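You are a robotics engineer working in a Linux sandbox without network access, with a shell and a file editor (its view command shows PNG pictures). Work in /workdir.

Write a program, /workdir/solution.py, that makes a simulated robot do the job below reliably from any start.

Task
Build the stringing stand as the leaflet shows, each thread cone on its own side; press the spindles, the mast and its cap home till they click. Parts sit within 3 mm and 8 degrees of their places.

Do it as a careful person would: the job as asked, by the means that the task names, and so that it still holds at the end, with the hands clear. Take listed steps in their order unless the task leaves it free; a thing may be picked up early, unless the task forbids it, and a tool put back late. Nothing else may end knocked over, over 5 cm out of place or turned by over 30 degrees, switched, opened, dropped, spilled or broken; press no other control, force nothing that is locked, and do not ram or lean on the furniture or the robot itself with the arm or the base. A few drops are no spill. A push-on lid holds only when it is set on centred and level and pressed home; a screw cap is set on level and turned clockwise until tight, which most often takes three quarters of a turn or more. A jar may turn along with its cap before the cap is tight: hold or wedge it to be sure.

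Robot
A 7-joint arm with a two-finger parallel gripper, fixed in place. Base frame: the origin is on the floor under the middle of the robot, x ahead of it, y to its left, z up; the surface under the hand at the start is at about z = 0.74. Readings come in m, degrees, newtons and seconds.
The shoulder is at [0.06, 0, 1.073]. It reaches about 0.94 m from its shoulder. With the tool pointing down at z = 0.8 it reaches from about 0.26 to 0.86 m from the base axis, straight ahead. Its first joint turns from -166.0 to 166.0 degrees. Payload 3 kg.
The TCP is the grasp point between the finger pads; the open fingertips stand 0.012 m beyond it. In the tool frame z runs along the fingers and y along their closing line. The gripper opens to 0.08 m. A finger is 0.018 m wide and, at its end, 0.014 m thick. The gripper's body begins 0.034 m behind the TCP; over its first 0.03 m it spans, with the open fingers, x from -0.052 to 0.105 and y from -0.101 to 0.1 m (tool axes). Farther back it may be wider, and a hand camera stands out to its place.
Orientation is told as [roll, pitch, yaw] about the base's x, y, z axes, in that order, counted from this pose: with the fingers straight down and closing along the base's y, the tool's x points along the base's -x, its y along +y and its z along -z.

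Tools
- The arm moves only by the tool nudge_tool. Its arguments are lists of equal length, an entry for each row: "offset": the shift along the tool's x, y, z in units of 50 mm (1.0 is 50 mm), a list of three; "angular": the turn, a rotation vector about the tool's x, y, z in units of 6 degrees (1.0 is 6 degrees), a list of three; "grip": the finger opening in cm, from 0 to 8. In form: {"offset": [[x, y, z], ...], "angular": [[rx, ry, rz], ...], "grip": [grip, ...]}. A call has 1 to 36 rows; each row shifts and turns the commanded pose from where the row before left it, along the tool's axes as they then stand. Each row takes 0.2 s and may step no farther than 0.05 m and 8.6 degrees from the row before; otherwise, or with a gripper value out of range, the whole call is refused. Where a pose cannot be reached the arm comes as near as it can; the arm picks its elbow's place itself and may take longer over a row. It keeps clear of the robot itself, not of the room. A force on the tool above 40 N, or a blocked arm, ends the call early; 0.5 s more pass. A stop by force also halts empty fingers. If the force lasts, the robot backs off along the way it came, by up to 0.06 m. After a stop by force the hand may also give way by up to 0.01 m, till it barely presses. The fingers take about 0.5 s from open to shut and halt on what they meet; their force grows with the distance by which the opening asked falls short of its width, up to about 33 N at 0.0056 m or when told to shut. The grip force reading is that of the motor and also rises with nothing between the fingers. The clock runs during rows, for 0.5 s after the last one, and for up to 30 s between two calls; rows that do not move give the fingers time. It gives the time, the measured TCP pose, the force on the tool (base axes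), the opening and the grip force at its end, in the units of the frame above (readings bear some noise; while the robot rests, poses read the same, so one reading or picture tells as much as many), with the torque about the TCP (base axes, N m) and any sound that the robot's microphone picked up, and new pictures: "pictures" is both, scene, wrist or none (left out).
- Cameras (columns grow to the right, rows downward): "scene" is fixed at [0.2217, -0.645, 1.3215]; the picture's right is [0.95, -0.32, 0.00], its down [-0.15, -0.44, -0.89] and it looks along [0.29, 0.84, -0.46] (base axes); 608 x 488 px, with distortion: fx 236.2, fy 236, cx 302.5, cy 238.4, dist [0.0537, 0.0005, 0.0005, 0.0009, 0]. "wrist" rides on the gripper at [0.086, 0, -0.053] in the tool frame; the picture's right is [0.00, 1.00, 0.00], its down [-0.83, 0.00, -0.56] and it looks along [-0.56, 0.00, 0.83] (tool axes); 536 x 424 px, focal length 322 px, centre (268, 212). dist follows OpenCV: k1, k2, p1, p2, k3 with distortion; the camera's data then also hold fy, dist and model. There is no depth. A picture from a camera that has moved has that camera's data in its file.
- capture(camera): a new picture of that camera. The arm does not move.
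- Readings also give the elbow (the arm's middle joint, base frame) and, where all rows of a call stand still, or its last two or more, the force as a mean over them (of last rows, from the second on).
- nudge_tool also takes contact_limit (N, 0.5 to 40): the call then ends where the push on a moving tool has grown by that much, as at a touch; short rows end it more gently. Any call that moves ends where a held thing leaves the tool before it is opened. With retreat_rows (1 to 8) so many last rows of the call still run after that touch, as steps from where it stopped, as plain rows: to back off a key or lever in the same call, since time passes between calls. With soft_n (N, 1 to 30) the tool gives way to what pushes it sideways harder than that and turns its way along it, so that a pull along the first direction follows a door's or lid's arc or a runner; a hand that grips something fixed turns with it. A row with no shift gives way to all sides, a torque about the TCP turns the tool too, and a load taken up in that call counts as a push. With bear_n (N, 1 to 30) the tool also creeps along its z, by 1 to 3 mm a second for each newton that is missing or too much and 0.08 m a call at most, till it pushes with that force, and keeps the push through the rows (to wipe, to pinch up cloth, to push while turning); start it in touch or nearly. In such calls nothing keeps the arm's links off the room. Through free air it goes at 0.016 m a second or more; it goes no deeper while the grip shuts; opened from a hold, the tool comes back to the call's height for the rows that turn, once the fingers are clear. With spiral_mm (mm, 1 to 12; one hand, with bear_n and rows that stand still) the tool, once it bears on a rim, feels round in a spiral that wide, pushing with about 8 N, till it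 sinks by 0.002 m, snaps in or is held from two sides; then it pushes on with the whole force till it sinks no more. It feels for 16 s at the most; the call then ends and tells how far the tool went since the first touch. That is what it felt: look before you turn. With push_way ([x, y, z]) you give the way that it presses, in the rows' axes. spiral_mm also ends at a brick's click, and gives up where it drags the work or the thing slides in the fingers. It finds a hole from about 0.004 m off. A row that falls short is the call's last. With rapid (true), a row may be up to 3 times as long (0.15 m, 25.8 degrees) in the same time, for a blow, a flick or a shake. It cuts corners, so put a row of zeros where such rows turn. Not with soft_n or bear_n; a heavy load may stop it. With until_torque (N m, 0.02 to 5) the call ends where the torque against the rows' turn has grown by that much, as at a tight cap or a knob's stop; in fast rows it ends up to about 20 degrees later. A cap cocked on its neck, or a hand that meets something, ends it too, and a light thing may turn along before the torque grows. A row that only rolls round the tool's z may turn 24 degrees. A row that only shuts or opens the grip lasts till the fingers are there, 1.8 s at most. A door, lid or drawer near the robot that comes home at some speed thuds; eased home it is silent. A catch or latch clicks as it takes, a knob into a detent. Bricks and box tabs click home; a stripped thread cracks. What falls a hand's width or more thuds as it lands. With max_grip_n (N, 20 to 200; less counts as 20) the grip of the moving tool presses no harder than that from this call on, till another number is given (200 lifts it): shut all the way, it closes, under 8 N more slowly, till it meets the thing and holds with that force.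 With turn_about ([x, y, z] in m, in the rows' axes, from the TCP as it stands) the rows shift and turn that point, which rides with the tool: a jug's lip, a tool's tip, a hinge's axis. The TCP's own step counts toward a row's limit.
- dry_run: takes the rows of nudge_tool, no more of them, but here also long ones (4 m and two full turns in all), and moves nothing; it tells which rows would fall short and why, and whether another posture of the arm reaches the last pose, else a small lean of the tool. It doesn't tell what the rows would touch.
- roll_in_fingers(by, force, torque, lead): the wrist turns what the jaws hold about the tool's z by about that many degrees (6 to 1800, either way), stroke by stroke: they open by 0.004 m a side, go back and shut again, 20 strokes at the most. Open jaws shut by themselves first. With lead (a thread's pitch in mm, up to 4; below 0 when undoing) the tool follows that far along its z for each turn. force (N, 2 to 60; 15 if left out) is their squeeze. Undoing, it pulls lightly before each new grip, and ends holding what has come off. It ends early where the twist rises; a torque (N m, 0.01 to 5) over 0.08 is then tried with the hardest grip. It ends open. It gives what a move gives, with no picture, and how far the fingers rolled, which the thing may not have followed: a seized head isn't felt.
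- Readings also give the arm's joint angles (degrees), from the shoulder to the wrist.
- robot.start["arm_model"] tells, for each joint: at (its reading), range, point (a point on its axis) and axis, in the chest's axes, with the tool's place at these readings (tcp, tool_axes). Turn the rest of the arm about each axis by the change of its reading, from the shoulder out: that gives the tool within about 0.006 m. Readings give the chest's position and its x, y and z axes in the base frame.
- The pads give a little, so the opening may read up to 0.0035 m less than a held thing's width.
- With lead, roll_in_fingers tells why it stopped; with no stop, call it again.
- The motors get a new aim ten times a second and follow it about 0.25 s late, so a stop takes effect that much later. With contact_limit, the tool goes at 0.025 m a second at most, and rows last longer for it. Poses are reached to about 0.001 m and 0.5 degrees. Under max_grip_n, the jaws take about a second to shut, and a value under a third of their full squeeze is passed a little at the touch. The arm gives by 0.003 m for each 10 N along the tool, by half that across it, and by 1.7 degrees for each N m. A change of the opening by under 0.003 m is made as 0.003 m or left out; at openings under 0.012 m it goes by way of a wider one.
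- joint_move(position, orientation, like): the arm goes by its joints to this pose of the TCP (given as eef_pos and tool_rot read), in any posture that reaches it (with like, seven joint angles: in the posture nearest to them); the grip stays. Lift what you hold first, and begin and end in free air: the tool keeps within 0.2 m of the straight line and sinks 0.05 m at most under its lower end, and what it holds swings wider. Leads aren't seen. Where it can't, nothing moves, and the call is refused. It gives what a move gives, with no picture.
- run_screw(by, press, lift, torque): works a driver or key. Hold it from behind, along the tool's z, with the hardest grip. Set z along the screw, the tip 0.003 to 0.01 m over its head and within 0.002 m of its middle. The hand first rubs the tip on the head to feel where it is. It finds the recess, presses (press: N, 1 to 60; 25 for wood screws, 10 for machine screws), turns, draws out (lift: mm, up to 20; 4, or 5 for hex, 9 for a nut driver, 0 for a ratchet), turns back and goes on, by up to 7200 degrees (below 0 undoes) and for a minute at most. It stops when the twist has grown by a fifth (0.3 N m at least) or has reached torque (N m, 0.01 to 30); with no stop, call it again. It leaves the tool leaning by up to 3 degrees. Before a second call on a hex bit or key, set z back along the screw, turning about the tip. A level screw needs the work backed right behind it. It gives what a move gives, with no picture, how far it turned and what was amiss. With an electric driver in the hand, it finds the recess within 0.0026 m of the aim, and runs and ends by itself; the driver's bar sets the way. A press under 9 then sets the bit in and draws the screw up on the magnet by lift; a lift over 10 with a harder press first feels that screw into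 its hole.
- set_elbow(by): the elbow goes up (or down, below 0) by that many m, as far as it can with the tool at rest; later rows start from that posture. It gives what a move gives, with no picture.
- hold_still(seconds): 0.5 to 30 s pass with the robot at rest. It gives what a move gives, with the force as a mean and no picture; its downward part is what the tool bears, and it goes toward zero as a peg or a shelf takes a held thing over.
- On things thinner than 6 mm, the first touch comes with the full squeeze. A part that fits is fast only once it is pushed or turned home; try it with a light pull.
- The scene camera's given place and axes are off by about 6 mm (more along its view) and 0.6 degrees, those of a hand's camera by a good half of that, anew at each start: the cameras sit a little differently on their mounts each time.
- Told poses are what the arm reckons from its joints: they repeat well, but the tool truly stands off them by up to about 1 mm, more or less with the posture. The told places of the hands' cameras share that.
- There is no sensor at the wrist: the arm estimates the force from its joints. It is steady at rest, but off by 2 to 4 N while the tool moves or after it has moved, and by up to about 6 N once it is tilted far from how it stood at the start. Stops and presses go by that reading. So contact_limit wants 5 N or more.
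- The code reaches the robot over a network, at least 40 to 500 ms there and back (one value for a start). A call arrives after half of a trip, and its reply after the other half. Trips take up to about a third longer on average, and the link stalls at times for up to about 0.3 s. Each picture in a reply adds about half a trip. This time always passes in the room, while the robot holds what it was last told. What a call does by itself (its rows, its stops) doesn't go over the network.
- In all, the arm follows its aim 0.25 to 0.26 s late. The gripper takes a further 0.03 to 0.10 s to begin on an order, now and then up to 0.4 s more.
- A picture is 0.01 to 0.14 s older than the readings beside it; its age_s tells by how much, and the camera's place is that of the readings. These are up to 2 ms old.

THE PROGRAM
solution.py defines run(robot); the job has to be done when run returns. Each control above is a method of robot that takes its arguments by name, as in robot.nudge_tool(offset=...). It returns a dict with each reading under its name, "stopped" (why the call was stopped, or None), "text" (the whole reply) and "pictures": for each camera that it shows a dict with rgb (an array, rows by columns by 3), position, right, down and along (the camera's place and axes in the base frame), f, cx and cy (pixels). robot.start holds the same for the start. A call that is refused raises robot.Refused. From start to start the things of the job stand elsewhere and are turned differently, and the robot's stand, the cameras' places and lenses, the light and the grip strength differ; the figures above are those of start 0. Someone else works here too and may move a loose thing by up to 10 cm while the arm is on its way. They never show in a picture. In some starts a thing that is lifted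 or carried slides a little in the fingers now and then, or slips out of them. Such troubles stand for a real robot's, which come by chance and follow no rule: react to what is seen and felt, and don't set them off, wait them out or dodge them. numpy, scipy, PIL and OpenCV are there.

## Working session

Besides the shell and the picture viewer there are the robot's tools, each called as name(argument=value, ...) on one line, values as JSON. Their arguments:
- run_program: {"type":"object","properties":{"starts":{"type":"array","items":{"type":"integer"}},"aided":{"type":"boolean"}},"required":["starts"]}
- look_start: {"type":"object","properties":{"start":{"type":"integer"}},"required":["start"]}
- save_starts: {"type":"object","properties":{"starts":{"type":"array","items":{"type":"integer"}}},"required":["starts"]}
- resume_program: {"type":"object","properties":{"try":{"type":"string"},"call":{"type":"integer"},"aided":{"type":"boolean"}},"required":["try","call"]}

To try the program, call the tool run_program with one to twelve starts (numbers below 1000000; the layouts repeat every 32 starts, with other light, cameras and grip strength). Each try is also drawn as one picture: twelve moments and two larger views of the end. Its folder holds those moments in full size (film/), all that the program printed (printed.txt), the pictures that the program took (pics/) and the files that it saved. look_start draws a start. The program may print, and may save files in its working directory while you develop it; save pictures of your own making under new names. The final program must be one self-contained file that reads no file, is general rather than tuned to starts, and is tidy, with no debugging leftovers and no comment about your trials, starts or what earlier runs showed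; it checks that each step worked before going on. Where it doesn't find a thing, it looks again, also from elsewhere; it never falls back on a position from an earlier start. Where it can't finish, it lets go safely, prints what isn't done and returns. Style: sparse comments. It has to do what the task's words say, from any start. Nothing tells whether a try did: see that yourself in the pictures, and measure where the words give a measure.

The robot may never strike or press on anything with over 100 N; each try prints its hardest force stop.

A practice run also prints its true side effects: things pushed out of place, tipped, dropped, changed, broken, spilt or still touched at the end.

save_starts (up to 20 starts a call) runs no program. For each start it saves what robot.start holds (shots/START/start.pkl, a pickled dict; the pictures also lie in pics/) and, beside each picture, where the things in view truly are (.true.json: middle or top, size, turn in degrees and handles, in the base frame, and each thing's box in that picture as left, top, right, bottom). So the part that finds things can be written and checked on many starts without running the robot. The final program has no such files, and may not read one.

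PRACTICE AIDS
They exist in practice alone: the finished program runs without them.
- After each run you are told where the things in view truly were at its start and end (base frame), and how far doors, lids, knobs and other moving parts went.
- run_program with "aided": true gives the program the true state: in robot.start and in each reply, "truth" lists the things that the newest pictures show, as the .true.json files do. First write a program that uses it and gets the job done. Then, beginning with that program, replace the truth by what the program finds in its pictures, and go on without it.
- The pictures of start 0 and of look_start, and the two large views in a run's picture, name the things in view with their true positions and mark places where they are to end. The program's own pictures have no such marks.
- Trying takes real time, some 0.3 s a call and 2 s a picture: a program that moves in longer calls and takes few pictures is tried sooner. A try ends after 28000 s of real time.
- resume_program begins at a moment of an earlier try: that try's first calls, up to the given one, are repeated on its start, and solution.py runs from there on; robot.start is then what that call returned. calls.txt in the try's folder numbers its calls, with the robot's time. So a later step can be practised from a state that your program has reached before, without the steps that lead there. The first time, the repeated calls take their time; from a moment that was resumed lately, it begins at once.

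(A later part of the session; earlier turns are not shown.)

```bash
cd /workdir && cat src/50_bench.py src/60_plan.py
```

```text
# ---------------------------------------------------------------- what stands where

WANTED = {"leaflet": 1, "base": 1, "lime": 1, "violet": 1, "arm": 1, "seat": 2, "block": 1, "cap": 1, "cup": 1}
LEAST_MERIT = 0.15
IN_BLOCK = [("spindle", frame((-0.055, 0, 0.013))), ("spindle", frame((0, 0, 0.013))), ("mast", frame((0.055, 0, 0.011)))]


class Thing:
    """Its place is told in its carrier's frame, or in the robot's if it lies loose."""

    def __init__(self, kind, place, carrier=None):
        self.kind, self.shape, self.place, self.carrier = kind, SHAPES[kind], place, carrier
        self.gripped = None
        self.fell = self.missed = False

    @property
    def pose(self):
        return self.place if self.carrier is None else self.carrier.frame @ self.place

    frame = pose

    @property
    def middle(self):
        return apply(self.pose, self.shape.middle)


def models(things):
    return [(thing.shape, thing.pose) for thing in things]


class Bench:
    def __init__(self, arm):
        self.arm = arm
        self.things = []
        self.mount = np.zeros(6)
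        self.table = None
        self.ahead = 0.0
        self.walls = []

    def of(self, kind):
        return [thing for thing in self.things if thing.kind == kind]

    def on(self, carrier):
        return [thing for thing in self.things if thing.carrier is carrier]

    def riders(self, thing):
        return [(rider.shape, rider.place) for rider in self.on(thing)]

    def others(self, *but):
        return models(thing for thing in self.things if thing not in but) + self.walls

    def missing(self):
        return [kind for kind, count in WANTED.items() if len(self.of(kind)) < count]

    def look(self):
        picture = self.arm.robot.capture(camera="wrist")["pictures"]["wrist"]
        return View(picture, self.arm.tool, self.arm.opening, self.mount)

    def colour(self, view, kind, T, seen):
        """How well these points of a thing's core match its paint."""
        shape = SHAPES[kind]
        inner = sample(view.level, view.project(apply(T, shape.core[seen])))
        around = np.median(sample(view.level, view.project(surround(view, shape, T))), 0)
        return max(likeness(inner - table, kind).mean() for table in (self.table, around))

    def judge(self, view, kind, T, blockers, riders=()):
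        """The share of a thing that this picture should show, its merit there, and its pose. Riders are told in its frame."""
        riders = [(shape, T @ place) for shape, place in riders]
        seen = view.sees(apply(T, SHAPES[kind].core), [*blockers, *riders])
        if seen.mean() < 0.3:
            return 0.0, 0.0, T
        support, T = refine(view, kind, T, blockers, riders)
        return seen.mean(), support * self.colour(view, kind, T, seen), T

    def locate(self, views, kind, blockers, centre=None, riders=()):
        """The pose on the table that these pictures agree on best, or None."""
        found = [f for view in views for f in search(view, kind, self.table, blockers, np.eye(4), centre)]
        found = [(merit, T) for merit, T in sorted(found, key=lambda f: -f[0]) if merit > 0.08 and not any(
            min(s.distance(apply(inverse(U) @ T, SHAPES[kind].core)).min() for s in shape.solids) < 0.003
            for shape, U in blockers)]
        best = (LEAST_MERIT, None)
        for merit, T in found[:6]:
            for T in [T, T @ frame(R=turn("z", 180))] if riders else [T]:
                shares, merits, poses = zip(*[self.judge(view, kind, T, blockers, riders) for view in views])
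                weights = np.square(shares)
                agreed = np.sqrt(merit * np.dot(weights, merits) / (weights.sum() + 0.2))
                if agreed > best[0]:
                    best = (agreed, poses[np.argmax(weights * merits)])
        return best[1]

    def take_stock(self, views):
        for kind in self.missing():
            riders = [(SHAPES[rider], place) for rider, place in IN_BLOCK] if kind == "block" else ()
            while kind in self.missing() and (T := self.locate(views, kind, self.others(), riders=riders)) is not None:
                thing = Thing(kind, T)
                self.things += [thing] + [Thing(rider, place, thing) for rider, place in IN_BLOCK if riders]

    def fence(self):
        """Takes the table's middle from where the things stand, and the room to end a little beyond them."""
        places = np.array([thing.middle for thing in self.things])
        self.ahead = (bearing(places).min() + bearing(places).max()) / 2
        half = np.abs((places - SHOULDER) @ heading(self.ahead + 90)).max() + 0.25
        self.walls = [(WALL, standing(*SHOULDER[:2], self.ahead) @ frame((0, side * half, 0))) for side in (-1, 1)]

    def check(self, view, thing):
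        """Brings a loose thing's place up to date. False if it isn't there, None if this picture can't tell."""
        share, merit, T = self.judge(view, thing.kind, thing.pose, self.others(thing, *self.on(thing)), self.riders(thing))
        if share < 0.5:
            return None
        if merit > LEAST_MERIT:
            thing.place = T
        return bool(merit > LEAST_MERIT)

    def find_again(self, view, thing, nearby):
        """Searches a picture for a loose thing, and takes the find unless the known place fits better."""
        others, riders = self.others(thing, *self.on(thing)), self.riders(thing)
        T = self.locate([view], thing.kind, others, thing.middle if nearby else None, riders)
        if T is not None:
            thing.place = max((self.judge(view, thing.kind, U, others, riders) for U in (T, thing.pose)), key=lambda f: f[1])[2]
        return T is not None

    def agreement(self, views, part, T):
        """How well these pictures together bear out a part's outline at this pose, and its merit against other poses."""
        others, found = self.others(part), [(0.55, 0, 0, 0)]
        for view in views:
            core = apply(T, part.shape.core)
            seen = view.sees(core, others) & view.is_free(core)
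            points, normals = outline(view, part.shape, T, others)
            free = view.is_free(apply(T, points))
            points, normals = points[free], normals[free]
            if seen.mean() > 0.3 and len(points) > 10:
                offsets, weights = find_edges(view, view.project(apply(T, points)), normals, 1.5)
                met = weights * np.exp(-offsets ** 2)
                found.append((seen.mean(), met.mean(), self.colour(view, part.kind, T, seen), (met - 0.2).sum()))
        shares, supports, colours, explained = np.transpose(found)
        support, colour = np.average([supports, colours], 1, shares ** 2)
        return support, support * np.sqrt(colour) * explained.sum()

    def sightings(self, views, part, centre, reach, height=0.012):
        """Poses round a spot, of any height and tilt, at which the pictures may show a fallen part."""
        leaflet = self.of("leaflet")[0]
        blockers = self.others(part, *self.of("base"), *self.of("block"))
        # The leaflet's white margin looks like a rod that lies in front of it.
        for view in views:
            view.free &= ~view.covered([(leaflet.shape, leaflet.pose @ frame((0, -0.006, 0)))])
        found = []
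        for view, rest in product(views, RESTS[part.kind]):
            for merit, T in search(view, part.kind, self.table, blockers, frame(UP * height) @ rest, centre, reach, 0.12):
                match, T = raise_along_sight(view, views, part.shape, T)
                found.append((match ** 3 * merit, T))
        distinct = []
        for _, T in sorted(found, key=lambda f: -f[0]):
            if all(np.linalg.norm(T[:3, 2:] - U[:3, 2:], axis=0) @ [0.02, 1] > 0.005 for U in distinct):
                distinct.append(T)
        return distinct[:8]

    def find_fallen(self, views, part, starts, slack=0.03):
        """Fits a part from each of these poses and keeps the best that rests on something. False if none is borne out."""
        others, rated = self.others(part), []
        for T in (fit_freely(views, part.shape, start, others) for start in starts):
            support, merit = self.agreement(views, part, T)
            afloat = min(apply(T, part.shape.points)[:, 2].min() - TABLE, max(room_around(part.shape, T, others), 0))
            if support > 0.26:
                rated.append((merit / (1 + (afloat / slack) ** 2), T))
        if rated:
            part.place = max(rated, key=lambda fit: fit[0])[1]
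        return bool(rated)

    def tell_ends(self, near, far, part):
        """Settles by near pictures just how a fallen part lies, and which end is which."""
        T, views = part.pose, near + far
        turned = about(part.middle, 180 * heading(azimuth(T[:3, 2]) + 90)) @ T
        height = apply(T, part.shape.points)[:, 2].min() - TABLE
        starts = [T, raise_along_sight(views[0], views, part.shape, turned)[1]]
        return self.find_fallen(views, part, starts + self.sightings(near, part, part.middle, 0.03, height), 0.007)

    def calibrate(self, views, base):
        """Finds how the camera truly sits on the hand, from the base seen from several sides and then the fingers too."""
        def scene(v, with_pads=False):
            for view in views:
                view.remount(v[3:])
            pads = [pad for view in views for pad in view.pads()] if with_pads else []
            return [(view, SHAPES["base"], base @ standing(*v[:3], 0), []) for view in views] + pads

        spread = [0.01, 0.01, 2] + [0.004] * 6
        v = fit_edges(scene, spread, (12, 9, 6, 4, 2.5, 1.5))[0]
        v, support = fit_edges(lambda v: scene(v, True), spread, (7, 5, 3, 2, 1.5, 1.5), start=v)
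        if support > 0.45:
            self.mount = v[3:]
        return support > 0.45

    def fit_base(self, view):
        """The base's pose in a near picture, with its height left a little free, or None if it isn't there."""
        base = self.of("base")[0]
        riders = self.on(base)
        rest = self.others(base, *riders)

        def scene(v):
            T = base.place @ standing(*v)
            members = [(base.shape, T)] + [(rider.shape, T @ rider.place) for rider in riders]
            return [(view, shape, U, members + rest) for shape, U in members]

        near = [*best_shift(view, base.shape, base.place, models(riders) + rest)[:2] @ base.place[:2, :2], 0, 0]
        fits = [fit_edges(scene, [0.003, 0.003, 1, 0.001], (8, 5, 3, 2, 1.5)),
                fit_edges(scene, [0.006, 0.006, 1, 0.001], (5, 3, 2, 1.5), near)]
        v, support = fits[fits[1][1] > fits[0][1] + 0.03]
        return base.place @ standing(*v) if support > 0.3 else None

    def fit_near(self, view, thing):
        """Where a near picture shows a thing, within some millimetres of its known place."""
        others = self.others(thing)
        starts = [thing.pose, frame(best_shift(view, thing.shape, thing.pose, others)) @ thing.pose]
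        return max((refine(view, thing.kind, T, others, slack=0.002) for T in starts), key=lambda fit: fit[0])

    def fit_held(self, view, part):
        """Brings the place of a part in the fingers up to date; it may have slid or swung."""
        support, part.place = fit_in_hand(view, part.shape, part.gripped, 1)
        better, place = max((fit_in_hand(view, part.shape, start, 3) for start in slid_places(view, part.shape, part.place)),
                            key=lambda fit: fit[0])
        if better > support + 0.07:
            support, part.place, part.gripped = better, place, place
        return support


# ---------------------------------------------------------------- choosing grips

# The width between the pads, the height of the grip, and how far the fingertips keep above the foot.
Grip = namedtuple("Grip", "width height toe")
GRIPS = {"spindle": Grip(0.013, 0.079, 0), "mast": Grip(0.0148, 0.17, 0), "seat": Grip(0.056, 0.005, 0.002),
         "lime": Grip(0.046, 0.091, 0), "violet": Grip(0.046, 0.091, 0), "arm": Grip(0.022, 0.006, 0.002),
         "cap": Grip(0.024, 0.009, 0.004), "cup": Grip(0.051, 0.02, 0.0115), "base": Grip(0.065, 0.02, 0.017)}
PITCHES = np.arange(-35, 56, 5.0)
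HOVER = 0.03
SPARE = 0.012
# The tilts at which a part may be let go: it settles upright, or on its side.
LAYINGS = {"spindle": (0, 90), "mast": (0, 90), "lime": (0, 10, 95), "violet": (0, 10, 95), "seat": (0, 20, 90, 95),
           "arm": (0,), "cap": (0, 20, 90, 110), "cup": (0, 20, 76, 100)}

# A part's place on the base, how far above it the part enters, where it is let go, and whether it clicks.
Step = namedtuple("Step", "name kind place entry drop clicks")


def on_deck(side, z):
    return frame((side * SOCKET_X, SOCKET_Y, z))


# The leaflet's steps. Seen from the cup's side, the lime cone stands on the left.
SIDES = (("lime", -1), ("violet", 1))
STEPS = ([Step(f"spindle for the {cone} cone", "spindle", on_deck(side, 0.011), 0.015, 0, True) for cone, side in SIDES]
         + [Step(f"seat for the {cone} cone", "seat", on_deck(side, DECK), 0.086, 0.043, False) for cone, side in SIDES]
         + [Step(f"{cone} cone", cone, on_deck(side, 0.037), 0.075, 0, False) for cone, side in SIDES]
         + [Step("mast", "mast", on_deck(0, 0.009), 0.017, 0, True),
            Step("guide arm", "arm", on_deck(0, 0.187), 0.021, 0, False),
            Step("mast cap", "cap", on_deck(0, 0.199), 0.009, 0, True),
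            Step("bead cup", "cup", frame((0, RING_Y, 0.006)), 0.0093, 0, False)])


def stand_at(T, steps):
    return [(SHAPES["base"], T)] + [(SHAPES[step.kind], T @ step.place) for step in steps]


def tool_at(pose):
    return frame(pose[:3], orientation(pose[3], pose[4]))


def squared(kind, lines):
    """Directions in a thing's frame, turned to the nearest along which the pads can hold it."""
    angles = azimuth(lines)
    return heading(angles - wrap(angles - 90, min(PERIOD[kind], 180)) if kind in PERIOD else angles)


def closings(kind, T, skew=4):
    """The yaws within the wrist's range at which the pads meet a thing less askew than that, and how askew."""
    ahead = bearing(T[:3, 3])
    square = azimuth(T[:3, 1]) - 90 if kind in PERIOD else azimuth(T[:3, 2]) if 3 < tilt_of(T) < 177 else ahead
    yaws = ahead + wrap(square - ahead, 6) + np.arange(-126, 217, 6)
    lines = heading(yaws + 90) @ T[:3, :3]
    askew = np.degrees(np.arccos((lines * squared(kind, lines)).sum(1).clip(-1, 1)))
    return yaws[askew < skew], askew[askew < skew]


def rise_over(shape, T, pose):
    """How far the hand rises from its grip till the fingertips are well over the thing."""
    return max(apply(T, shape.points)[:, 2].max() - pose[2], 0.008) + HOVER


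def grip_point(kind):
    return np.array([0, 0.0325 * (kind == "base"), GRIPS[kind].height])


def held_by(tool, kind, T):
    """A thing's place in the tool's frame once the pads have squared and centred it, and the opening that passes it."""
    place = inverse(tool) @ T
    skew = np.cross(place[:3, :3] @ squared(kind, place[1, :3]), [0, 1, 0])
    place = about(np.zeros(3), np.degrees(skew)) @ place
    aside = apply(place, grip_point(kind))[1]
    return frame((0, -aside, 0)) @ place, min(GRIPS[kind].width + SPARE + 2 * abs(aside) + 0.02 * np.linalg.norm(skew), 0.08)


def tip_reach(R, direction):
    """How far the fingertips stand beyond the TCP that way."""
    return np.maximum(0.012 * R[:, :, 2] @ direction, 0) + 0.0095 * np.abs(R[:, :, 0] @ direction)


def grasps(thing, yaws, pitch, offset=(0, 0, 0)):
    """The poses in which the hand closes on a thing, with the fingertips clear of its foot and of what it lies on."""
    grip, axis, R = GRIPS[thing.kind], thing.pose[:3, 2], orientation(yaws, pitch)
    point, height = apply(thing.pose, grip_point(thing.kind) + offset), grip.height + offset[2]
    end = height if axis[2] > 0 else thing.shape.high[2] - height
    underside = point[2] - 1 / max(abs(axis[2]) / end, 2 * np.hypot(*axis[:2]) / grip.width)
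    points = point + np.maximum(grip.toe + tip_reach(R, -axis) - height, 0)[:, None] * axis
    points[:, 2] = np.maximum(points[:, 2], underside + 0.0015 + tip_reach(R, -UP))
    return np.column_stack([points, yaws, np.full(len(yaws), pitch)])


def placing(held, target, yaw):
    """The pose with this yaw that brings a part, held thus in the tool's frame, to the target."""
    lean = np.arctan2(heading(yaw) @ target[:3, 2], target[2, 2])
    pitch = wrap(np.degrees(np.arctan2(held[0, 2], -held[2, 2]) + lean))
    return np.array([*(target[:3, 3] - orientation(yaw, pitch) @ held[:3, 3]), yaw, pitch])


def aligned_yaw(held, target):
    return yaw_of(target) - yaw_of(tool_at(placing(held, target, 0)) @ held)


def awkwardness(poses):
    return ((poses[:, 3] - bearing(poses) - 20) / 150) ** 2 + ((poses[:, 4] - 15) / 25) ** 2


def can_stand(held):
    """Whether a turn of the hand stands a part up that is held thus, with its foot in the camera's sight."""
    foot = held[:3, 3] - CAMERA
    return abs(placing(held, np.eye(4), 0)[4] - 3) < 61 and foot[0] < -0.05 * foot[2]


def best_placing(kind, held, target, rise, obstacles):
    """The cost and the pose in which a held part is best brought to the target."""
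    if tilt_of(target) == 0 and not can_stand(held):
        return np.inf, None
    poses = np.array([placing(held, target, yaw) for yaw in closings(kind, target, 1)[0]]).reshape(-1, 5)
    poses = poses[np.abs(poses[:, 4] - 3) < 61]
    if len(poses) == 0:
        return np.inf, None
    costs = strain(poses, rise, min(GRIPS[kind].width + SPARE, 0.08), obstacles) + awkwardness(poses)
    return costs.min(), poses[costs.argmin()]


def grip_offsets(thing, anywhere):
    """Where along a thing, and how far aside and above, the hand may also close on it."""
    offsets = [(0, 0, 0)]
    if thing.kind == "arm":
        # Next to an obstacle the hand stands aside, and one finger draws the bar in.
        offsets = lattice((0, -0.06, 0.06) if anywhere else 0, (0, -0.024, 0.024), 0)
    elif thing.kind in ("spindle", "mast") and anywhere:
        offsets = lattice(0, 0, np.linspace(0, 0.025 - GRIPS[thing.kind].height, 4))
    lifts = [0] + [0.0015] * thing.fell + [0.006, 0.01] * (thing.fell and anywhere and thing.kind in ("cap", "cup"))
    return product(offsets, lifts)


def grasp_options(thing, obstacles, anywhere=False):
    """Yields the cost and the pose of the best grasps for each pitch; anywhere, also those that only serve to move it."""
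    body = hand_balls(0.08)
    body = np.vstack([body[body[:, 2] < -0.03], [*CAMERA, 0.035]])
    yaws, askew = closings(thing.kind, thing.pose, 20 if anywhere and thing.fell else 4)
    for pitch in sorted(PITCHES, key=lambda pitch: abs(pitch - 15)) if len(yaws) else ():
        for offset, lift in grip_offsets(thing, anywhere):
            poses = raised(grasps(thing, yaws, pitch, offset), lift)
            opening = held_by(tool_at(poses[askew.argmin()]), thing.kind, thing.pose)[1]
            costs = strain(poses, rise_over(thing.shape, thing.pose, poses[0]), opening, obstacles) + awkwardness(poses)
            costs += askew + 2000 * lift + 200 * np.abs(offset[:2]).sum()
            costs[clearance(poses, body, models([thing]))[0].min(1) < 0.001] = np.inf
            towards = heading(yaws) @ thing.pose[:3, 2] > 0
            for side in [costs] if tilt_of(thing.pose) < 4 else [np.where(towards == way, costs, np.inf) for way in (True, False)]:
                if side.min() < np.inf:
                    yield side.min(), poses[side.argmin()]


def best_transfer(thing, options, target, rise, obstacles):
    """Of these grasps the one from which a thing is best brought to the target, after its cost."""
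    best = (np.inf, None)
    for cost, grasp in sorted(options, key=lambda option: option[0]):
        if cost < best[0]:
            cost += best_placing(thing.kind, held_by(tool_at(grasp), thing.kind, thing.pose)[0], target, rise, obstacles)[0]
            if cost < best[0]:
                best = (cost, grasp)
    return best


def cup_reaches(base, obstacles, at_most=20):
    """Whether the hand gets at the cup's ring once the stand is built at this pose."""
    cup, step = Thing("cup", standing(0.5, 0)), STEPS[-1]
    obstacles = obstacles + stand_at(base, STEPS[:-1])
    holds = (held_by(tool_at(grasps(cup, [0], pitch)[0]), "cup", cup.pose)[0] for pitch in (-20, 55, -25, -15, -30, 50))
    return any(best_placing("cup", held, base @ step.place, step.entry + HOVER, obstacles)[0] < at_most for held in holds)


def base_slide(base, others, lasting):
    """The grasp and the end pose of the shortest slide that brings the cup's ring within reach, or None."""
    options = sorted(grasp_options(base, others), key=lambda option: option[0])[:4]
    ticks = np.arange(-0.18, 0.181, 0.02)
    changes = sorted(lattice(ticks, ticks, (0, -10, 10, -20, 20, -35, 35)), key=lambda v: np.linalg.norm(v * [1, 1, 0.002]))
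    for room, (x, y, yaw) in product((0.03, 0.015), changes):
        T = standing(base.pose[0, 3] + x, base.pose[1, 3] + y, yaw_of(base.pose) + yaw)
        # The grip holds against the twist only while the base also slides along.
        if abs(yaw) > 300 * np.hypot(x, y) or not 0.43 < radius(T[:3, 3]) < 0.66:
            continue
        if not (room_around(base.shape, T, others) > room and cup_reaches(T, lasting, 17)):
            continue
        for _, grasp in options:
            way = between(grasp, carried(grasp, T @ inverse(base.pose)), 0.01)
            held = inverse(tool_at(grasp)) @ base.pose
            if strain(way, 0.04, 0.08, others).max() < np.inf and all(
                    room_around(base.shape, tool_at(pose) @ held, others) > 0.008 for pose in way):
                return grasp, way[-1]
    return None


def drag_plan(part, others):
    """The pose in which the shut fingertips rest on a low part, and the shift that draws it into the open, or None."""
    def merit(way):
        room = room_around(part.shape, frame(way + UP * 0.004) @ part.pose, others)
        return min(room, 0.02) + 0.2 * abs(way @ part.pose[:3, 2])

    top = np.array([*part.middle[:2], apply(part.pose, part.shape.points)[:, 2].max()])
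    yaws, pitches, _ = lattice(bearing(top) + np.arange(-105, 200, 15), (0, 15, -15, 28, -28), 0).T
    R = orientation(yaws, pitches)
    lowest = 0.012 * R[:, :, 2] - 0.009 * R[:, :, 0] * np.sign(pitches)[:, None]
    ways = sorted(circle(0.03, 0, n=12), key=merit, reverse=True)[:4] if top[2] < TABLE + 0.07 else []
    for way, lead in product(ways, (0, 0.15, 0.25)):
        poses = np.column_stack([top + lead * way - lowest, yaws, pitches])
        costs = sum(strain(poses + [*way * share, 0, 0], HOVER, 0, others) for share in (0, 1)) + (pitches / 10) ** 2
        if costs.min() < np.inf:
            return poses[costs.argmin()], way
    return None


def rightable(part, obstacles):
    """Whether a lying part can be gripped so that a turn of the hand stands it up."""
    return any(can_stand(held_by(tool_at(grasp), part.kind, part.pose)[0]) for _, grasp in grasp_options(part, obstacles, True))


def layings(part, others, base, ahead):
    """Yields poses in which to put a part down, clear and within easy reach: upright first, then leaning, then lying."""
    obstacles = others + stand_at(base.pose, STEPS)
    spots = lattice(np.arange(0.4, 0.67, 0.04), ahead + np.arange(-24, 25, 4), 0)
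    for tilt in LAYINGS[part.kind]:
        for way in (180, 135, -135, 90, -90, 0) if tilt else (0,):
            poses = [standing(*polar(*spot)[:2], spot[1] + way) @ resting(part.kind, tilt) for spot in spots]
            rooms = [(room_around(part.shape, T, obstacles), T) for T in poses]
            rooms.sort(key=lambda spot: apart(spot[1][:3, 3], part.middle) - 10 * min(spot[0], 0.11))
            for room, T in rooms[:8 if tilt else None]:
                if room > 0.02 and (tilt < 45 or rightable(Thing(part.kind, T), others)):
                    yield T
```

```bash
cd /workdir && cat src/20_fit.py src/30_find.py
```

```text
# ---------------------------------------------------------------- pictures and edge fitting

class View:
    """A picture of the hand's camera, with the hand as it stood."""

    def __init__(self, picture, tool, opening, mount):
        self.rgb = np.asarray(picture["rgb"], np.float32)
        self.height, self.width = self.rgb.shape[:2]
        axes = np.stack([picture["right"], picture["down"], picture["along"]], 1)
        self.told = frame(apply(tool, CAMERA), Rotation.from_matrix(axes).as_matrix())
        self.f = picture["f"]
        self.centre = np.array([picture["cx"], picture["cy"]]) - 0.5
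        self.tool, self.opening = tool, opening
        self.remount(mount)
        soft = cv2.GaussianBlur(self.rgb, (0, 0), 1.0)
        self.level = np.log(soft + 8)
        self.gx = cv2.Sobel(np.log(soft + 25), cv2.CV_32F, 1, 0, scale=0.125)
        self.gy = cv2.Sobel(np.log(soft + 25), cv2.CV_32F, 0, 1, scale=0.125)

    @cached_property
    def edges(self):
        """For eight directions of the normal, how clearly an edge shows near each pixel."""
        normals = circle(1, 0, n=16)[:8, :2].astype(np.float32)
        return np.stack([cv2.GaussianBlur(cv2.dilate(clearness(self.gx, self.gy, *n), np.ones((3, 3), np.uint8)), (0, 0), 1)
                         for n in normals])

    @cached_property
    def free(self):
        """The pixels that show neither the border nor a finger."""
        return np.pad(~self.covered(self.fingers())[4:-4, 4:-4], 4)

    def covered(self, things):
        mask = np.zeros((self.height, self.width), np.uint8)
        for shape, T in things:
            for solid in shape.solids:
                cv2.fillConvexPoly(mask, cv2.convexHull(self.project(apply(T, solid.points)).astype(np.int32)), 1)
        return cv2.dilate(mask, np.ones((7, 7), np.uint8)) > 0

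    def is_free(self, points):
        columns, rows = self.project(points).round().astype(int).T
        return self.free[rows.clip(0, self.height - 1), columns.clip(0, self.width - 1)]

    def remount(self, mount):
        self.pose = self.told @ frame(mount[:3], Rotation.from_rotvec(mount[3:]).as_matrix())
        self.eye = self.pose[:3, 3]

    def local(self, points):
        return (points - self.eye) @ self.pose[:3, :3]

    def project(self, points):
        q = self.local(points)
        return self.centre + self.f * q[..., :2] / np.maximum(q[..., 2:], 0.01)

    def on_plane(self, pixels, z):
        flat = (np.asarray(pixels, float) - self.centre) / self.f
        rays = np.concatenate([flat, np.ones_like(flat[..., :1])], -1) @ self.pose[:3, :3].T
        return self.eye + rays * (z - self.eye[2]) / np.minimum(rays[..., 2:], -0.05)

    def inside(self, pixels, border=4):
        return ((pixels > border) & (pixels < np.array([self.width, self.height]) - 1 - border)).all(-1)

    def fingers(self):
        return [(FINGERS[side], self.tool @ frame((0, side * self.opening / 2, 0))) for side in (-1, 1)]

    def pads(self):
        return [(self, PAD_BORDERS[side], self.tool @ frame((0, side * self.opening / 2, 0), turn("y", 180)), [])
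                for side in (-1, 1)]

    def sees(self, points, blockers):
        seen = self.inside(self.project(points)) & (self.local(points)[:, 2] > 0.02)
        for shape, T in list(blockers) + self.fingers():
            if not seen.any():
                break
            back = inverse(T)
            eye, local = apply(back, self.eye), apply(back, points)
            rays = local - eye
            along = np.clip(rays @ (shape.middle - eye) / (rays ** 2).sum(1), 0, 1)
            near = seen & (np.linalg.norm(eye + along[:, None] * rays - shape.middle, axis=1) < shape.size)
            if near.any():
                seen[near] = ~np.any([s.hides(eye, local[near]) for s in shape.solids], 0)
        return seen


def sample(image, pixels):
    grid = np.asarray(pixels, np.float32).reshape(len(pixels), -1, 2)
    out = cv2.remap(image, grid, None, cv2.INTER_LINEAR, borderMode=cv2.BORDER_REPLICATE)
    return out.reshape(pixels.shape[:-1] + image.shape[2:])


def spaced(loop, pixels, step):
    """Points along a closed line, evenly spaced in the picture, and the line's normals there."""
    sides = np.roll(pixels, -1, 0) - pixels
    lengths = np.linalg.norm(sides, axis=1) + 1e-9
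    ends = np.cumsum(lengths)
    count = int(np.clip(ends[-1] / step, 6, 400 / step))
    at = (np.arange(count) + 0.5) * ends[-1] / count
    i = np.searchsorted(ends, at)
    part = 1 - (ends[i] - at) / lengths[i]
    points = loop[i] + part[:, None] * (np.roll(loop, -1, 0)[i] - loop[i])
    return points, np.stack([sides[i, 1], -sides[i, 0]], 1) / lengths[i, None]


def outline(view, shape, T, blockers=(), step=2.5):
    """Points on the visible edges, in the thing's frame, and the edges' normals in the picture."""
    loops = []
    for solid in shape.solids:
        hull = cv2.convexHull(view.project(apply(T, solid.points)).astype(np.float32), returnPoints=False)
        loops.append(solid.points[hull[:, 0]])
    eye = apply(inverse(T), view.eye)
    loops += [mark for mark in shape.marks if (eye[2] > mark[0, 2] + 0.01 if mark[0, 2] else eye[2] < -0.01)]
    lines = [spaced(loop, view.project(apply(T, loop)), step) for loop in loops]
    points, normals = (np.vstack(part) for part in zip(*lines))
    seen = view.sees(apply(T, points), [(shape, T), *blockers])
    return points[seen], normals[seen]


def clearness(gx, gy, nx, ny):
    """How clearly these gradients show an edge with this normal, from 0 to 1."""
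    across = np.linalg.norm(gx * nx + gy * ny, axis=-1)
    along = np.linalg.norm(gx * ny - gy * nx, axis=-1)
    clear = np.maximum(across - 1.5 * along, 0)
    return clear / (clear + 0.04)


def find_edges(view, pixels, normals, width):
    """The nearest clear edge along each normal: its offset in pixels and its weight."""
    steps = np.arange(-width - 2, width + 2.01, 0.5)
    tangents = normals[:, ::-1] * [1, -1]
    line = pixels[:, None] + steps[None, :, None] * normals[:, None]
    profile = sum(sample(view.rgb, line + k * tangents[:, None]) for k in (-1, 0, 1)) / 3
    slope = cv2.filter2D(profile, -1, np.array([[-1, -2, -1.5, 0, 1.5, 2, 1]], np.float32) / 8.5)
    slope = np.linalg.norm(slope, axis=2)
    peaks = (slope >= np.roll(slope, 1, 1)) & (slope >= np.roll(slope, -1, 1)) & (np.abs(steps) <= width)
    i = (peaks * np.sqrt(slope) * np.exp(-0.7 * (steps / width) ** 2)).argmax(1)
    rows = np.arange(len(i))
    before, peak, after = slope[rows, i - 1], slope[rows, i], slope[rows, (i + 1) % len(steps)]
    offsets = steps[i] + 0.25 * (before - after) / np.minimum(before - 2 * peak + after, -1e-6)
    spots = pixels + offsets[:, None] * normals
    weights = clearness(sample(view.gx, spots), sample(view.gy, spots), normals[:, :1], normals[:, 1:]) * peaks[rows, i]
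    return np.where(weights > 0, offsets, 0), weights


def fit_edges(scene, spread, widths=(4, 2.5, 1.5, 1.5), start=None):
    """Finds the parameters v for which scene(v), a list of (view, shape, pose, blockers), meets the
    edges in the pictures. spread is the prior's width for each parameter. Also gives the support."""
    spread = np.asarray(spread, float)
    v = np.zeros(len(spread)) if start is None else np.array(start, float)
    support = 0.0
    for width in widths:
        found = []
        for view, shape, T, blockers in scene(v):
            points, normals = outline(view, shape, T, blockers)
            if len(points) == 0:
                found.append((points, normals, normals, np.zeros(0)))
                continue
            pixels = view.project(apply(T, points))
            offsets, weights = find_edges(view, pixels, normals, width)
            found.append((points, normals, pixels + offsets[:, None] * normals, weights))
        weights = np.concatenate([f[3] for f in found])
        if len(weights) < 10:
            return v, 0.0

        def misses(u):
            return np.concatenate([((view.project(apply(T, f[0])) - f[2]) * f[1]).sum(1)
                                   for (view, _, T, _), f in zip(scene(u), found)])

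        miss = misses(v)
        J = np.stack([(misses(v + d) - miss) / 0.01 for d in np.diag(spread) * 0.01], 1)
        change = np.zeros(len(v))
        for _ in range(5):
            w = weights / (1 + ((miss + J @ change) / (0.3 * width)) ** 2)
            change = np.linalg.solve(J.T @ (J * w[:, None]) + np.eye(len(v)), -J.T @ (w * miss) - v / spread)
        v = v + change * spread
        support = float(np.mean(weights * np.exp(-(miss + J @ change) ** 2)))
    return v, support


# ---------------------------------------------------------------- finding things

def table_colour(views):
    pixels = lattice(np.arange(10, 530, 8), np.arange(10, 310, 8), 0)[:, :2]
    levels = [sample(view.level, pixels)[np.abs(radius(view.on_plane(pixels, TABLE)) - 0.55) < 0.2] for view in views]
    return np.median(np.vstack(levels), 0)


def likeness(level, kind):
    """How well log colours, told against the table's, match this kind of thing, from 0 to 1."""
    mean, width = np.array(PAINT[kind], np.float32)
    colour = np.stack([level[..., 0] - level[..., 1], level[..., 2] - level[..., 1], level.mean(-1)], -1)
    return np.exp(-0.5 * (((colour - mean) / width) ** 2).sum(-1)).astype(np.float32)


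def surround(view, shape, T):
    """Points on the table that show just outside a thing's silhouette."""
    pixels = np.clip(view.project(apply(T, shape.points)), -600, 1100)
    grown = (pixels[:, None] + circle(7, 0, n=8)[:, :2]).reshape(-1, 2)
    hull = cv2.convexHull(grown.astype(np.float32))[:, 0]
    return view.on_plane(spaced(hull, hull, 10)[0], TABLE)


def look_up(view, images, points, shifts, layer=0):
    """The images' mean over the points that are in sight, for each shift of them, and their share."""
    pixels = view.project(points + shifts[:, None]).round().astype(int)
    columns, rows = np.clip(pixels[..., 0], 0, view.width - 1), np.clip(pixels[..., 1], 0, view.height - 1)
    seen = view.free[rows, columns]
    return (images[layer, rows, columns] * seen).sum(1) / np.maximum(seen.sum(1), 1), seen.mean(1)


def edge_match(view, shape, T, shifts, step, blockers=()):
    """How well a thing's outline meets the edges in the picture, for each shift, and the share in sight."""
    points, normals = outline(view, shape, T, blockers, step)
    if len(points) < 10:
        return np.zeros(len(shifts)), 0
    layers = np.round(np.arctan2(normals[:, 1], normals[:, 0]) * 8 / np.pi).astype(int) % 8
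    return look_up(view, view.edges, apply(T, points), shifts, layers)


def best_shift(view, shape, T, blockers):
    """The shift of up to a centimetre at which a thing's outline meets the edges best."""
    ticks = np.linspace(-0.01, 0.01, 21)
    shifts = lattice(ticks, ticks, 0)
    return shifts[edge_match(view, shape, T, shifts, 4, blockers)[0].argmax()]


def colour_match(view, paint, shape, T, shifts):
    inner, share = look_up(view, paint[None], apply(T, shape.core), shifts)
    match = inner * (share > 0.45)
    likely = match > 0.35
    if likely.any():
        match[likely] *= 1 - 0.7 * look_up(view, paint[None], surround(view, shape, T), shifts[likely])[0]
    return match * likely


def refine(view, kind, T, blockers, riders=(), slack=0.004):
    """Shifts and turns a thing on the table till it meets the edges. Gives the support and the pose."""
    shape = SHAPES[kind]
    middle = apply(T, shape.middle)
    members = [(shape, T), *riders]

    def change(v):
        return frame(middle) @ standing(*v, 0) @ frame(-middle)

    def scene(v):
        moved = [(s, change(v) @ U) for s, U in members]
        return [(view, s, U, [*blockers, *moved]) for s, U in moved]

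    width = np.clip(slack * view.f / np.linalg.norm(middle - view.eye), 3, 10)
    turning = 4 if kind in PERIOD or abs(T[2, 2]) < 0.95 else 0.01
    v, support = fit_edges(scene, [1.5 * slack, 1.5 * slack, turning], np.geomspace(width, 1.5, 4))
    return support, change(v) @ T


def search(view, kind, table, blockers, rest, centre=None, reach=0.15, least=0.25, keep=4):
    """Where the picture shows this kind of thing resting on the table: (merit, pose), the best first."""
    shape, paint = SHAPES[kind], likeness(view.level - table, kind)
    pixel = (view.eye[2] - TABLE) / view.f
    step = (5 if shape.size > 0.1 else 3.5) * pixel
    centre, reach = (view.on_plane(view.centre, TABLE), 0.5) if centre is None else (centre, reach)
    ticks = np.arange(-reach, reach, step)
    spots = lattice(centre[0] + ticks, centre[1] + ticks, 0)
    core = apply(rest, shape.core)
    height = TABLE + core[:, 2].mean()
    blur = max(np.ptp(core[:, :2], axis=0).min() / 2, 0.004) / pixel
    near = cv2.GaussianBlur(cv2.dilate(paint, np.ones((5, 5), np.uint8)), (0, 0), 0.7 * blur)
    spots = spots[(np.abs(radius(spots) - 0.6) < 0.38) & (look_up(view, near[None], UP[None] * height, spots)[0] > 0.3)]
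    spots = spots[view.sees(spots + UP * height, blockers)]
    period = 360 if abs(rest[2, 2]) < 0.95 else PERIOD.get(kind, 1)
    yaws = np.arange(0, period, min(np.degrees(1.3 * step / shape.size), 20))
    cells = np.floor(spots[:, :2] / (0.2 if shape.size > 0.08 else 0.1)) @ [1, 100]
    found = []
    for cell in np.unique(cells):
        here = spots[cells == cell]
        middle = here.mean(0)
        for yaw in yaws:
            if kind == "leaflet" and abs(wrap(yaw + 90 - bearing(middle))) > 45:
                continue
            T = standing(*middle[:2], yaw) @ rest
            colour = colour_match(view, paint, shape, T, here - middle)
            shifts, colour = (here - middle)[colour > least], colour[colour > least]
            if len(shifts) == 0:
                continue
            edges, share = edge_match(view, shape, T, shifts, max(3, 0.15 * shape.size / step))
            merit = edges ** 2 * colour * share
            found += [(merit[i], frame(shifts[i]) @ T) for i in np.argsort(-merit)[:6]]
    found.sort(key=lambda f: -f[0])
    tried, results = [], []
    for _, T in found:
        if len(tried) == keep:
            break
        if all(apart(T[:3, 3], U[:3, 3]) > 3 * step or np.abs(T[:3, :3] - U[:3, :3]).max() > 0.3 for U in tried):
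            tried.append(T)
            support, T = refine(view, kind, T, blockers, slack=step)
            results.append((support * colour_match(view, paint, shape, T, np.zeros((1, 3)))[0], T))
    return sorted(results, key=lambda f: -f[0])


def raise_along_sight(view, views, shape, T):
    """Of the poses that look like T in one picture, but lie higher or lean, the one that the others bear out."""
    middle, length = apply(T, shape.middle), T[:3, np.argmax(shape.high - shape.low)]
    ray = unit(view.eye - middle)
    found = []
    for lean in (0, -7, 7, -14, 14, -22, 22) if shape.size > 0.045 and abs(length[2]) < 0.5 else (0,):
        U = about(middle, lean * unit(np.cross(ray, length))) @ T
        rises = TABLE + np.arange(0, 0.033, 0.002) - apply(U, shape.points)[:, 2].min()
        shifts = rises[:, None] * ray / ray[2]
        match = sum(np.multiply(*edge_match(other, shape, U, shifts, 4)) for other in views)
        found.append((match.max(), frame(shifts[match.argmax()]) @ U))
    return max(found, key=lambda f: f[0])


def fit_freely(views, shape, T, blockers):
    """Shifts and turns a thing in all ways till it meets the edges in these pictures."""
    middle = apply(T, shape.middle)

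    def changed(v):
        return frame(v[:3]) @ about(middle, v[3:]) @ T

    v, _ = fit_edges(lambda v: [(view, shape, changed(v), blockers) for view in views], [0.005] * 3 + [8] * 3, (5, 4, 3, 2, 1.5))
    return changed(v)


def fit_in_hand(view, shape, place, slack):
    """Fits a part between the pads, starting from this place in the tool's frame."""
    def changed(v):
        return frame(v[:3], Rotation.from_rotvec(v[3:], degrees=True).as_matrix()) @ place

    v, support = fit_edges(lambda v: [(view, shape, view.tool @ changed(v), [])],
                           [0.0008 * slack, 0.0004, 0.0005 * slack, 0.8, 1.5 * slack, 0.8], (5, 3, 2, 1.5, 1.5))
    return support, changed(v)


def slid_places(view, shape, place, keep=4):
    """The likeliest places to which a part may have swung between the pads, and those to which it may have sunk."""
    offsets = lattice(np.arange(-0.012, 0.0121, 0.0012), 0, np.arange(-0.004, 0.0041, 0.001))
    found = []
    for swing, slide in product(np.arange(-24, 25, 3), (0, 0.009, 0.018, 0.027)):
        moved = frame((0, 0, slide), turn("y", swing)) @ place
        match = edge_match(view, shape, view.tool @ moved, offsets @ view.tool[:3, :3].T, 4)[0]
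        found.append((match.max(), frame(offsets[match.argmax()]) @ moved))
    sunk = [frame(-by * view.tool[2, :3] * [1, 0, 1]) @ place for by in np.arange(0.004, 0.033, 0.002)]
    return [moved for _, moved in sorted(found, key=lambda f: -f[0])[:keep]] + sunk
```

```bash
cd /workdir && cat dev/wrap.py dev/dropper.py dev/ed.py mk.sh; ls dev; ls -d */ | head -50; ls tries 2>/dev/null | tail -20
```

```text
# ---- development tracing
import pickle, time, sys, traceback
np.set_printoptions(precision=4, suppress=True, linewidth=200)
LOG = open("log.txt", "w")
STATE = dict(n=0, job=None, depth=0, pics=0)
def log(*a): print("  " * STATE["depth"] + " ".join(map(str, a)), file=LOG, flush=True)
def short(x):
    if isinstance(x, Thing): return x.kind + short(x.pose)
    if isinstance(x, Step): return x.name
    if isinstance(x, View): return f"view{getattr(x, 'n', '')}"
    if isinstance(x, np.ndarray) and x.shape == (4, 4): return "[%.4f %.4f %.4f y%.1f t%.1f]" % (*x[:3, 3], yaw_of(x), tilt_of(x))
    if isinstance(x, np.ndarray) and x.shape == (5,): return "(%.4f %.4f %.4f y%.1f p%.1f)" % tuple(x)
    if isinstance(x, (float, np.floating)): return "%.4g" % x
    if isinstance(x, (tuple, list)): return "(" + " ".join(map(short, x[:6])) + ")"
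    if isinstance(x, Shape): return "."
    return str(x)[:60]
def trace(cls, name, enter=True):
    if not hasattr(cls, name): return
    f = getattr(cls, name)
    def g(self, *a, **k):
        head = name + " " + " ".join(short(x) for x in a if not (isinstance(x, list) and x and isinstance(x[0], tuple)))
        if enter:
            log(">", head); STATE["depth"] += 1
        try:
            r = f(self, *a, **k)
        except Trouble as e:
            if not getattr(e, "told", 0): log("!! Trouble", name, e); print(f"#{STATE['n']} {name}: {e}"); e.told = 1
            raise
        finally:
            if enter: STATE["depth"] -= 1
        if name == "check" and r is not False: pass
        elif not enter: log(head, "->", short(r), "s%.2f" % STATE.get("support", 0))
        elif r is not None: log("<", short(r))
        return r
    setattr(cls, name, g)
for n, v in list(vars(Job).items()):
    if callable(v) and not n.startswith("_") and n not in ("views_from", "steer"): trace(Job, n, n not in ("shows", "choose"))
for n, v in list(vars(Bench).items()):
    if callable(v) and not n.startswith("_") and n not in ("of", "on", "others", "missing", "look", "judge", "colour", "agreement", "sightings"): trace(Bench, n, False)
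_fe = fit_edges
def fit_edges(*a, **k):
    r = _fe(*a, **k); STATE["support"] = r[1]; return r
class Spy:
    def __init__(s, r): s.r, s.start, s.Refused = r, r.start, r.Refused
    def __getattr__(s, name):
        def g(**k):
            o = getattr(s.r, name)(**k); STATE["n"] += 1
            if name != "capture":
                heard = [l for l in o["text"].splitlines() if l.startswith("heard") or "out of reach" in l]
                log(f"#{STATE['n']} t{o['time_s']} x{len(k.get('grip', []))} {o['eef_pos']} {o['tool_rot']} F{o['ft_force']} w{o['gripper_width']} j3={o['joint angles'][2]} j5={o['joint angles'][4]}", str(o["stopped"] or "")[:90], *heard)
            return o
        return g
_look = Bench.look
def look(self):
    v = _look(self); v.n = STATE["n"]; STATE["pics"] += 1
    pickle.dump(dict(rgb=v.rgb.astype(np.uint8), told=v.told, f=v.f, centre=v.centre, tool=v.tool, opening=v.opening, mount=self.mount, table=self.table,
                     things=[(t.kind, t.place, -1 if t.carrier is None else -2 if t.carrier is self.arm else self.things.index(t.carrier)) for t in self.things]), open(f"v{v.n}.pkl", "wb"))
    return v
Bench.look = look
_run = run
def run(robot):
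    t0, c0 = time.time(), time.process_time()
    try:
        _run(Spy(robot))
    except Exception:
        log(traceback.format_exc()); print(traceback.format_exc().splitlines()[-1])
    print(f"{STATE['n']} calls {STATE['pics']} pics {time.time() - t0:.0f}s cpu {time.process_time() - c0:.0f}s")


# ---- development: lets parts fall on their way
_line_up = Job.line_up
DROP = {}
def line_up(self, part, step):
    arm = self.arm
    if not DROP:
        DROP["rng"] = rng = np.random.default_rng(int(abs(arm.robot.start["pictures"]["scene"]["rgb"].astype(float).sum())) % 100003)
        DROP["steps"] = {STEPS[i].name for i in rng.choice(10, 3, replace=False, p=np.array([2, 2, 1, 1, 1, 1, 3, 1.5, 1.5, 1.5]) / 15.5)}
    rng = DROP["rng"]
    if step.name in DROP["steps"]:
        DROP["steps"].remove(step.name)
        rise = step.entry - step.drop + HOVER
        cost, pose = best_placing(part.kind, part.place, frame(UP * step.drop) @ self.base.pose @ step.place, rise, self.bench.others(part))
        balls = np.vstack([hand_balls(arm.opening), thing_balls(part.shape, part.place)])
        route = [arm.pose, *plan_route(arm.pose, raised(pose, rise + .03), balls, self.bench.others(part), CRUISE)]
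        poses = np.vstack([between(a, b, .04) for a, b in zip(route, route[1:]) if np.abs(a - b).max() > 1e-6])
        n = max(1, int(len(poses) * rng.uniform(.25, .8)))
        lean = rng.choice([0, 20, -20])
        poses[:n + 3, 4] += lean * np.minimum(np.arange(1, len(poses[:n + 3]) + 1) / max(n, 5), 1)
        arm.follow(poses[:n])
        least, arm.least_opening, arm.grip = arm.least_opening, 0, min(.08, GRIPS[part.kind].width + .012)
        print(f"#{STATE['n']} DROP {part.kind} {lean}"); log("DROP", short(part))
        arm.follow(poses[n:n + 3])
        arm.least_opening, arm.grip = least, 0
        arm.move(raised(arm.pose, .02), step=.004)
    return _line_up(self, part, step)
Job.line_up = line_up
def sub(f,a,b):
    f='/workdir/src/'+f.removesuffix('.py')+'.py'; s=open(f).read(); assert s.count(a)==1,(f,a,s.count(a)); open(f,'w').write(s.replace(a,b))
def between_(f,a,z,b):
    """Replaces from a up to (not including) z."""
    f='/workdir/src/'+f.removesuffix('.py')+'.py'; s=open(f).read(); assert s.count(a)==1,(f,a,s.count(a)); i=s.index(a); j=s.index(z,i+len(a)) if z else len(s); open(f,'w').write(s[:i]+b+s[j:])
cd /workdir; cat src/*.py "$@" > solution.py; python3 -c "import ast;ast.parse(open('/workdir/solution.py').read())"
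bundle.py
collect.py
colours.py
crop.py
dropper.py
drops.py
ed.py
exp_reach.py
exp_slide.py
exp_survey.py
exp_wrist.py
explore_base.py
fing0.py
fing1.py
fing2.py
fing3.py
fing4.py
fing5.py
fing6.py
fing7.py
fit0.py
geo.py
geo2.py
geo_base.py
hand.py
leaf.py
leaf2.py
leaf3.py
lg.sh
lib.py
mont.py
ov.py
ovh.py
show.py
sim.py
sim_fall.py
sim_shake.py
st_stand.py
survey_sheet.py
t_base.py
t_bear.py
t_c1.py
t_cal.py
t_cand.py
t_cand2.py
t_cand3.py
t_cand4.py
t_cand5.py
t_cand6.py
t_cup2.py
t_cup3.py
t_cupmap.py
t_end.py
t_fall.py
t_find.py
t_held.py
t_held2.py
t_mh.py
t_plan.py
t_reach.py
t_rel.py
t_route87.py
t_slid.py
t_slid2.py
t_stock.py
t_thr.py
topview.py
truths.py
wrap.py
dev/
pics/
runs/
shots/
src/
start0/
tmp/
```

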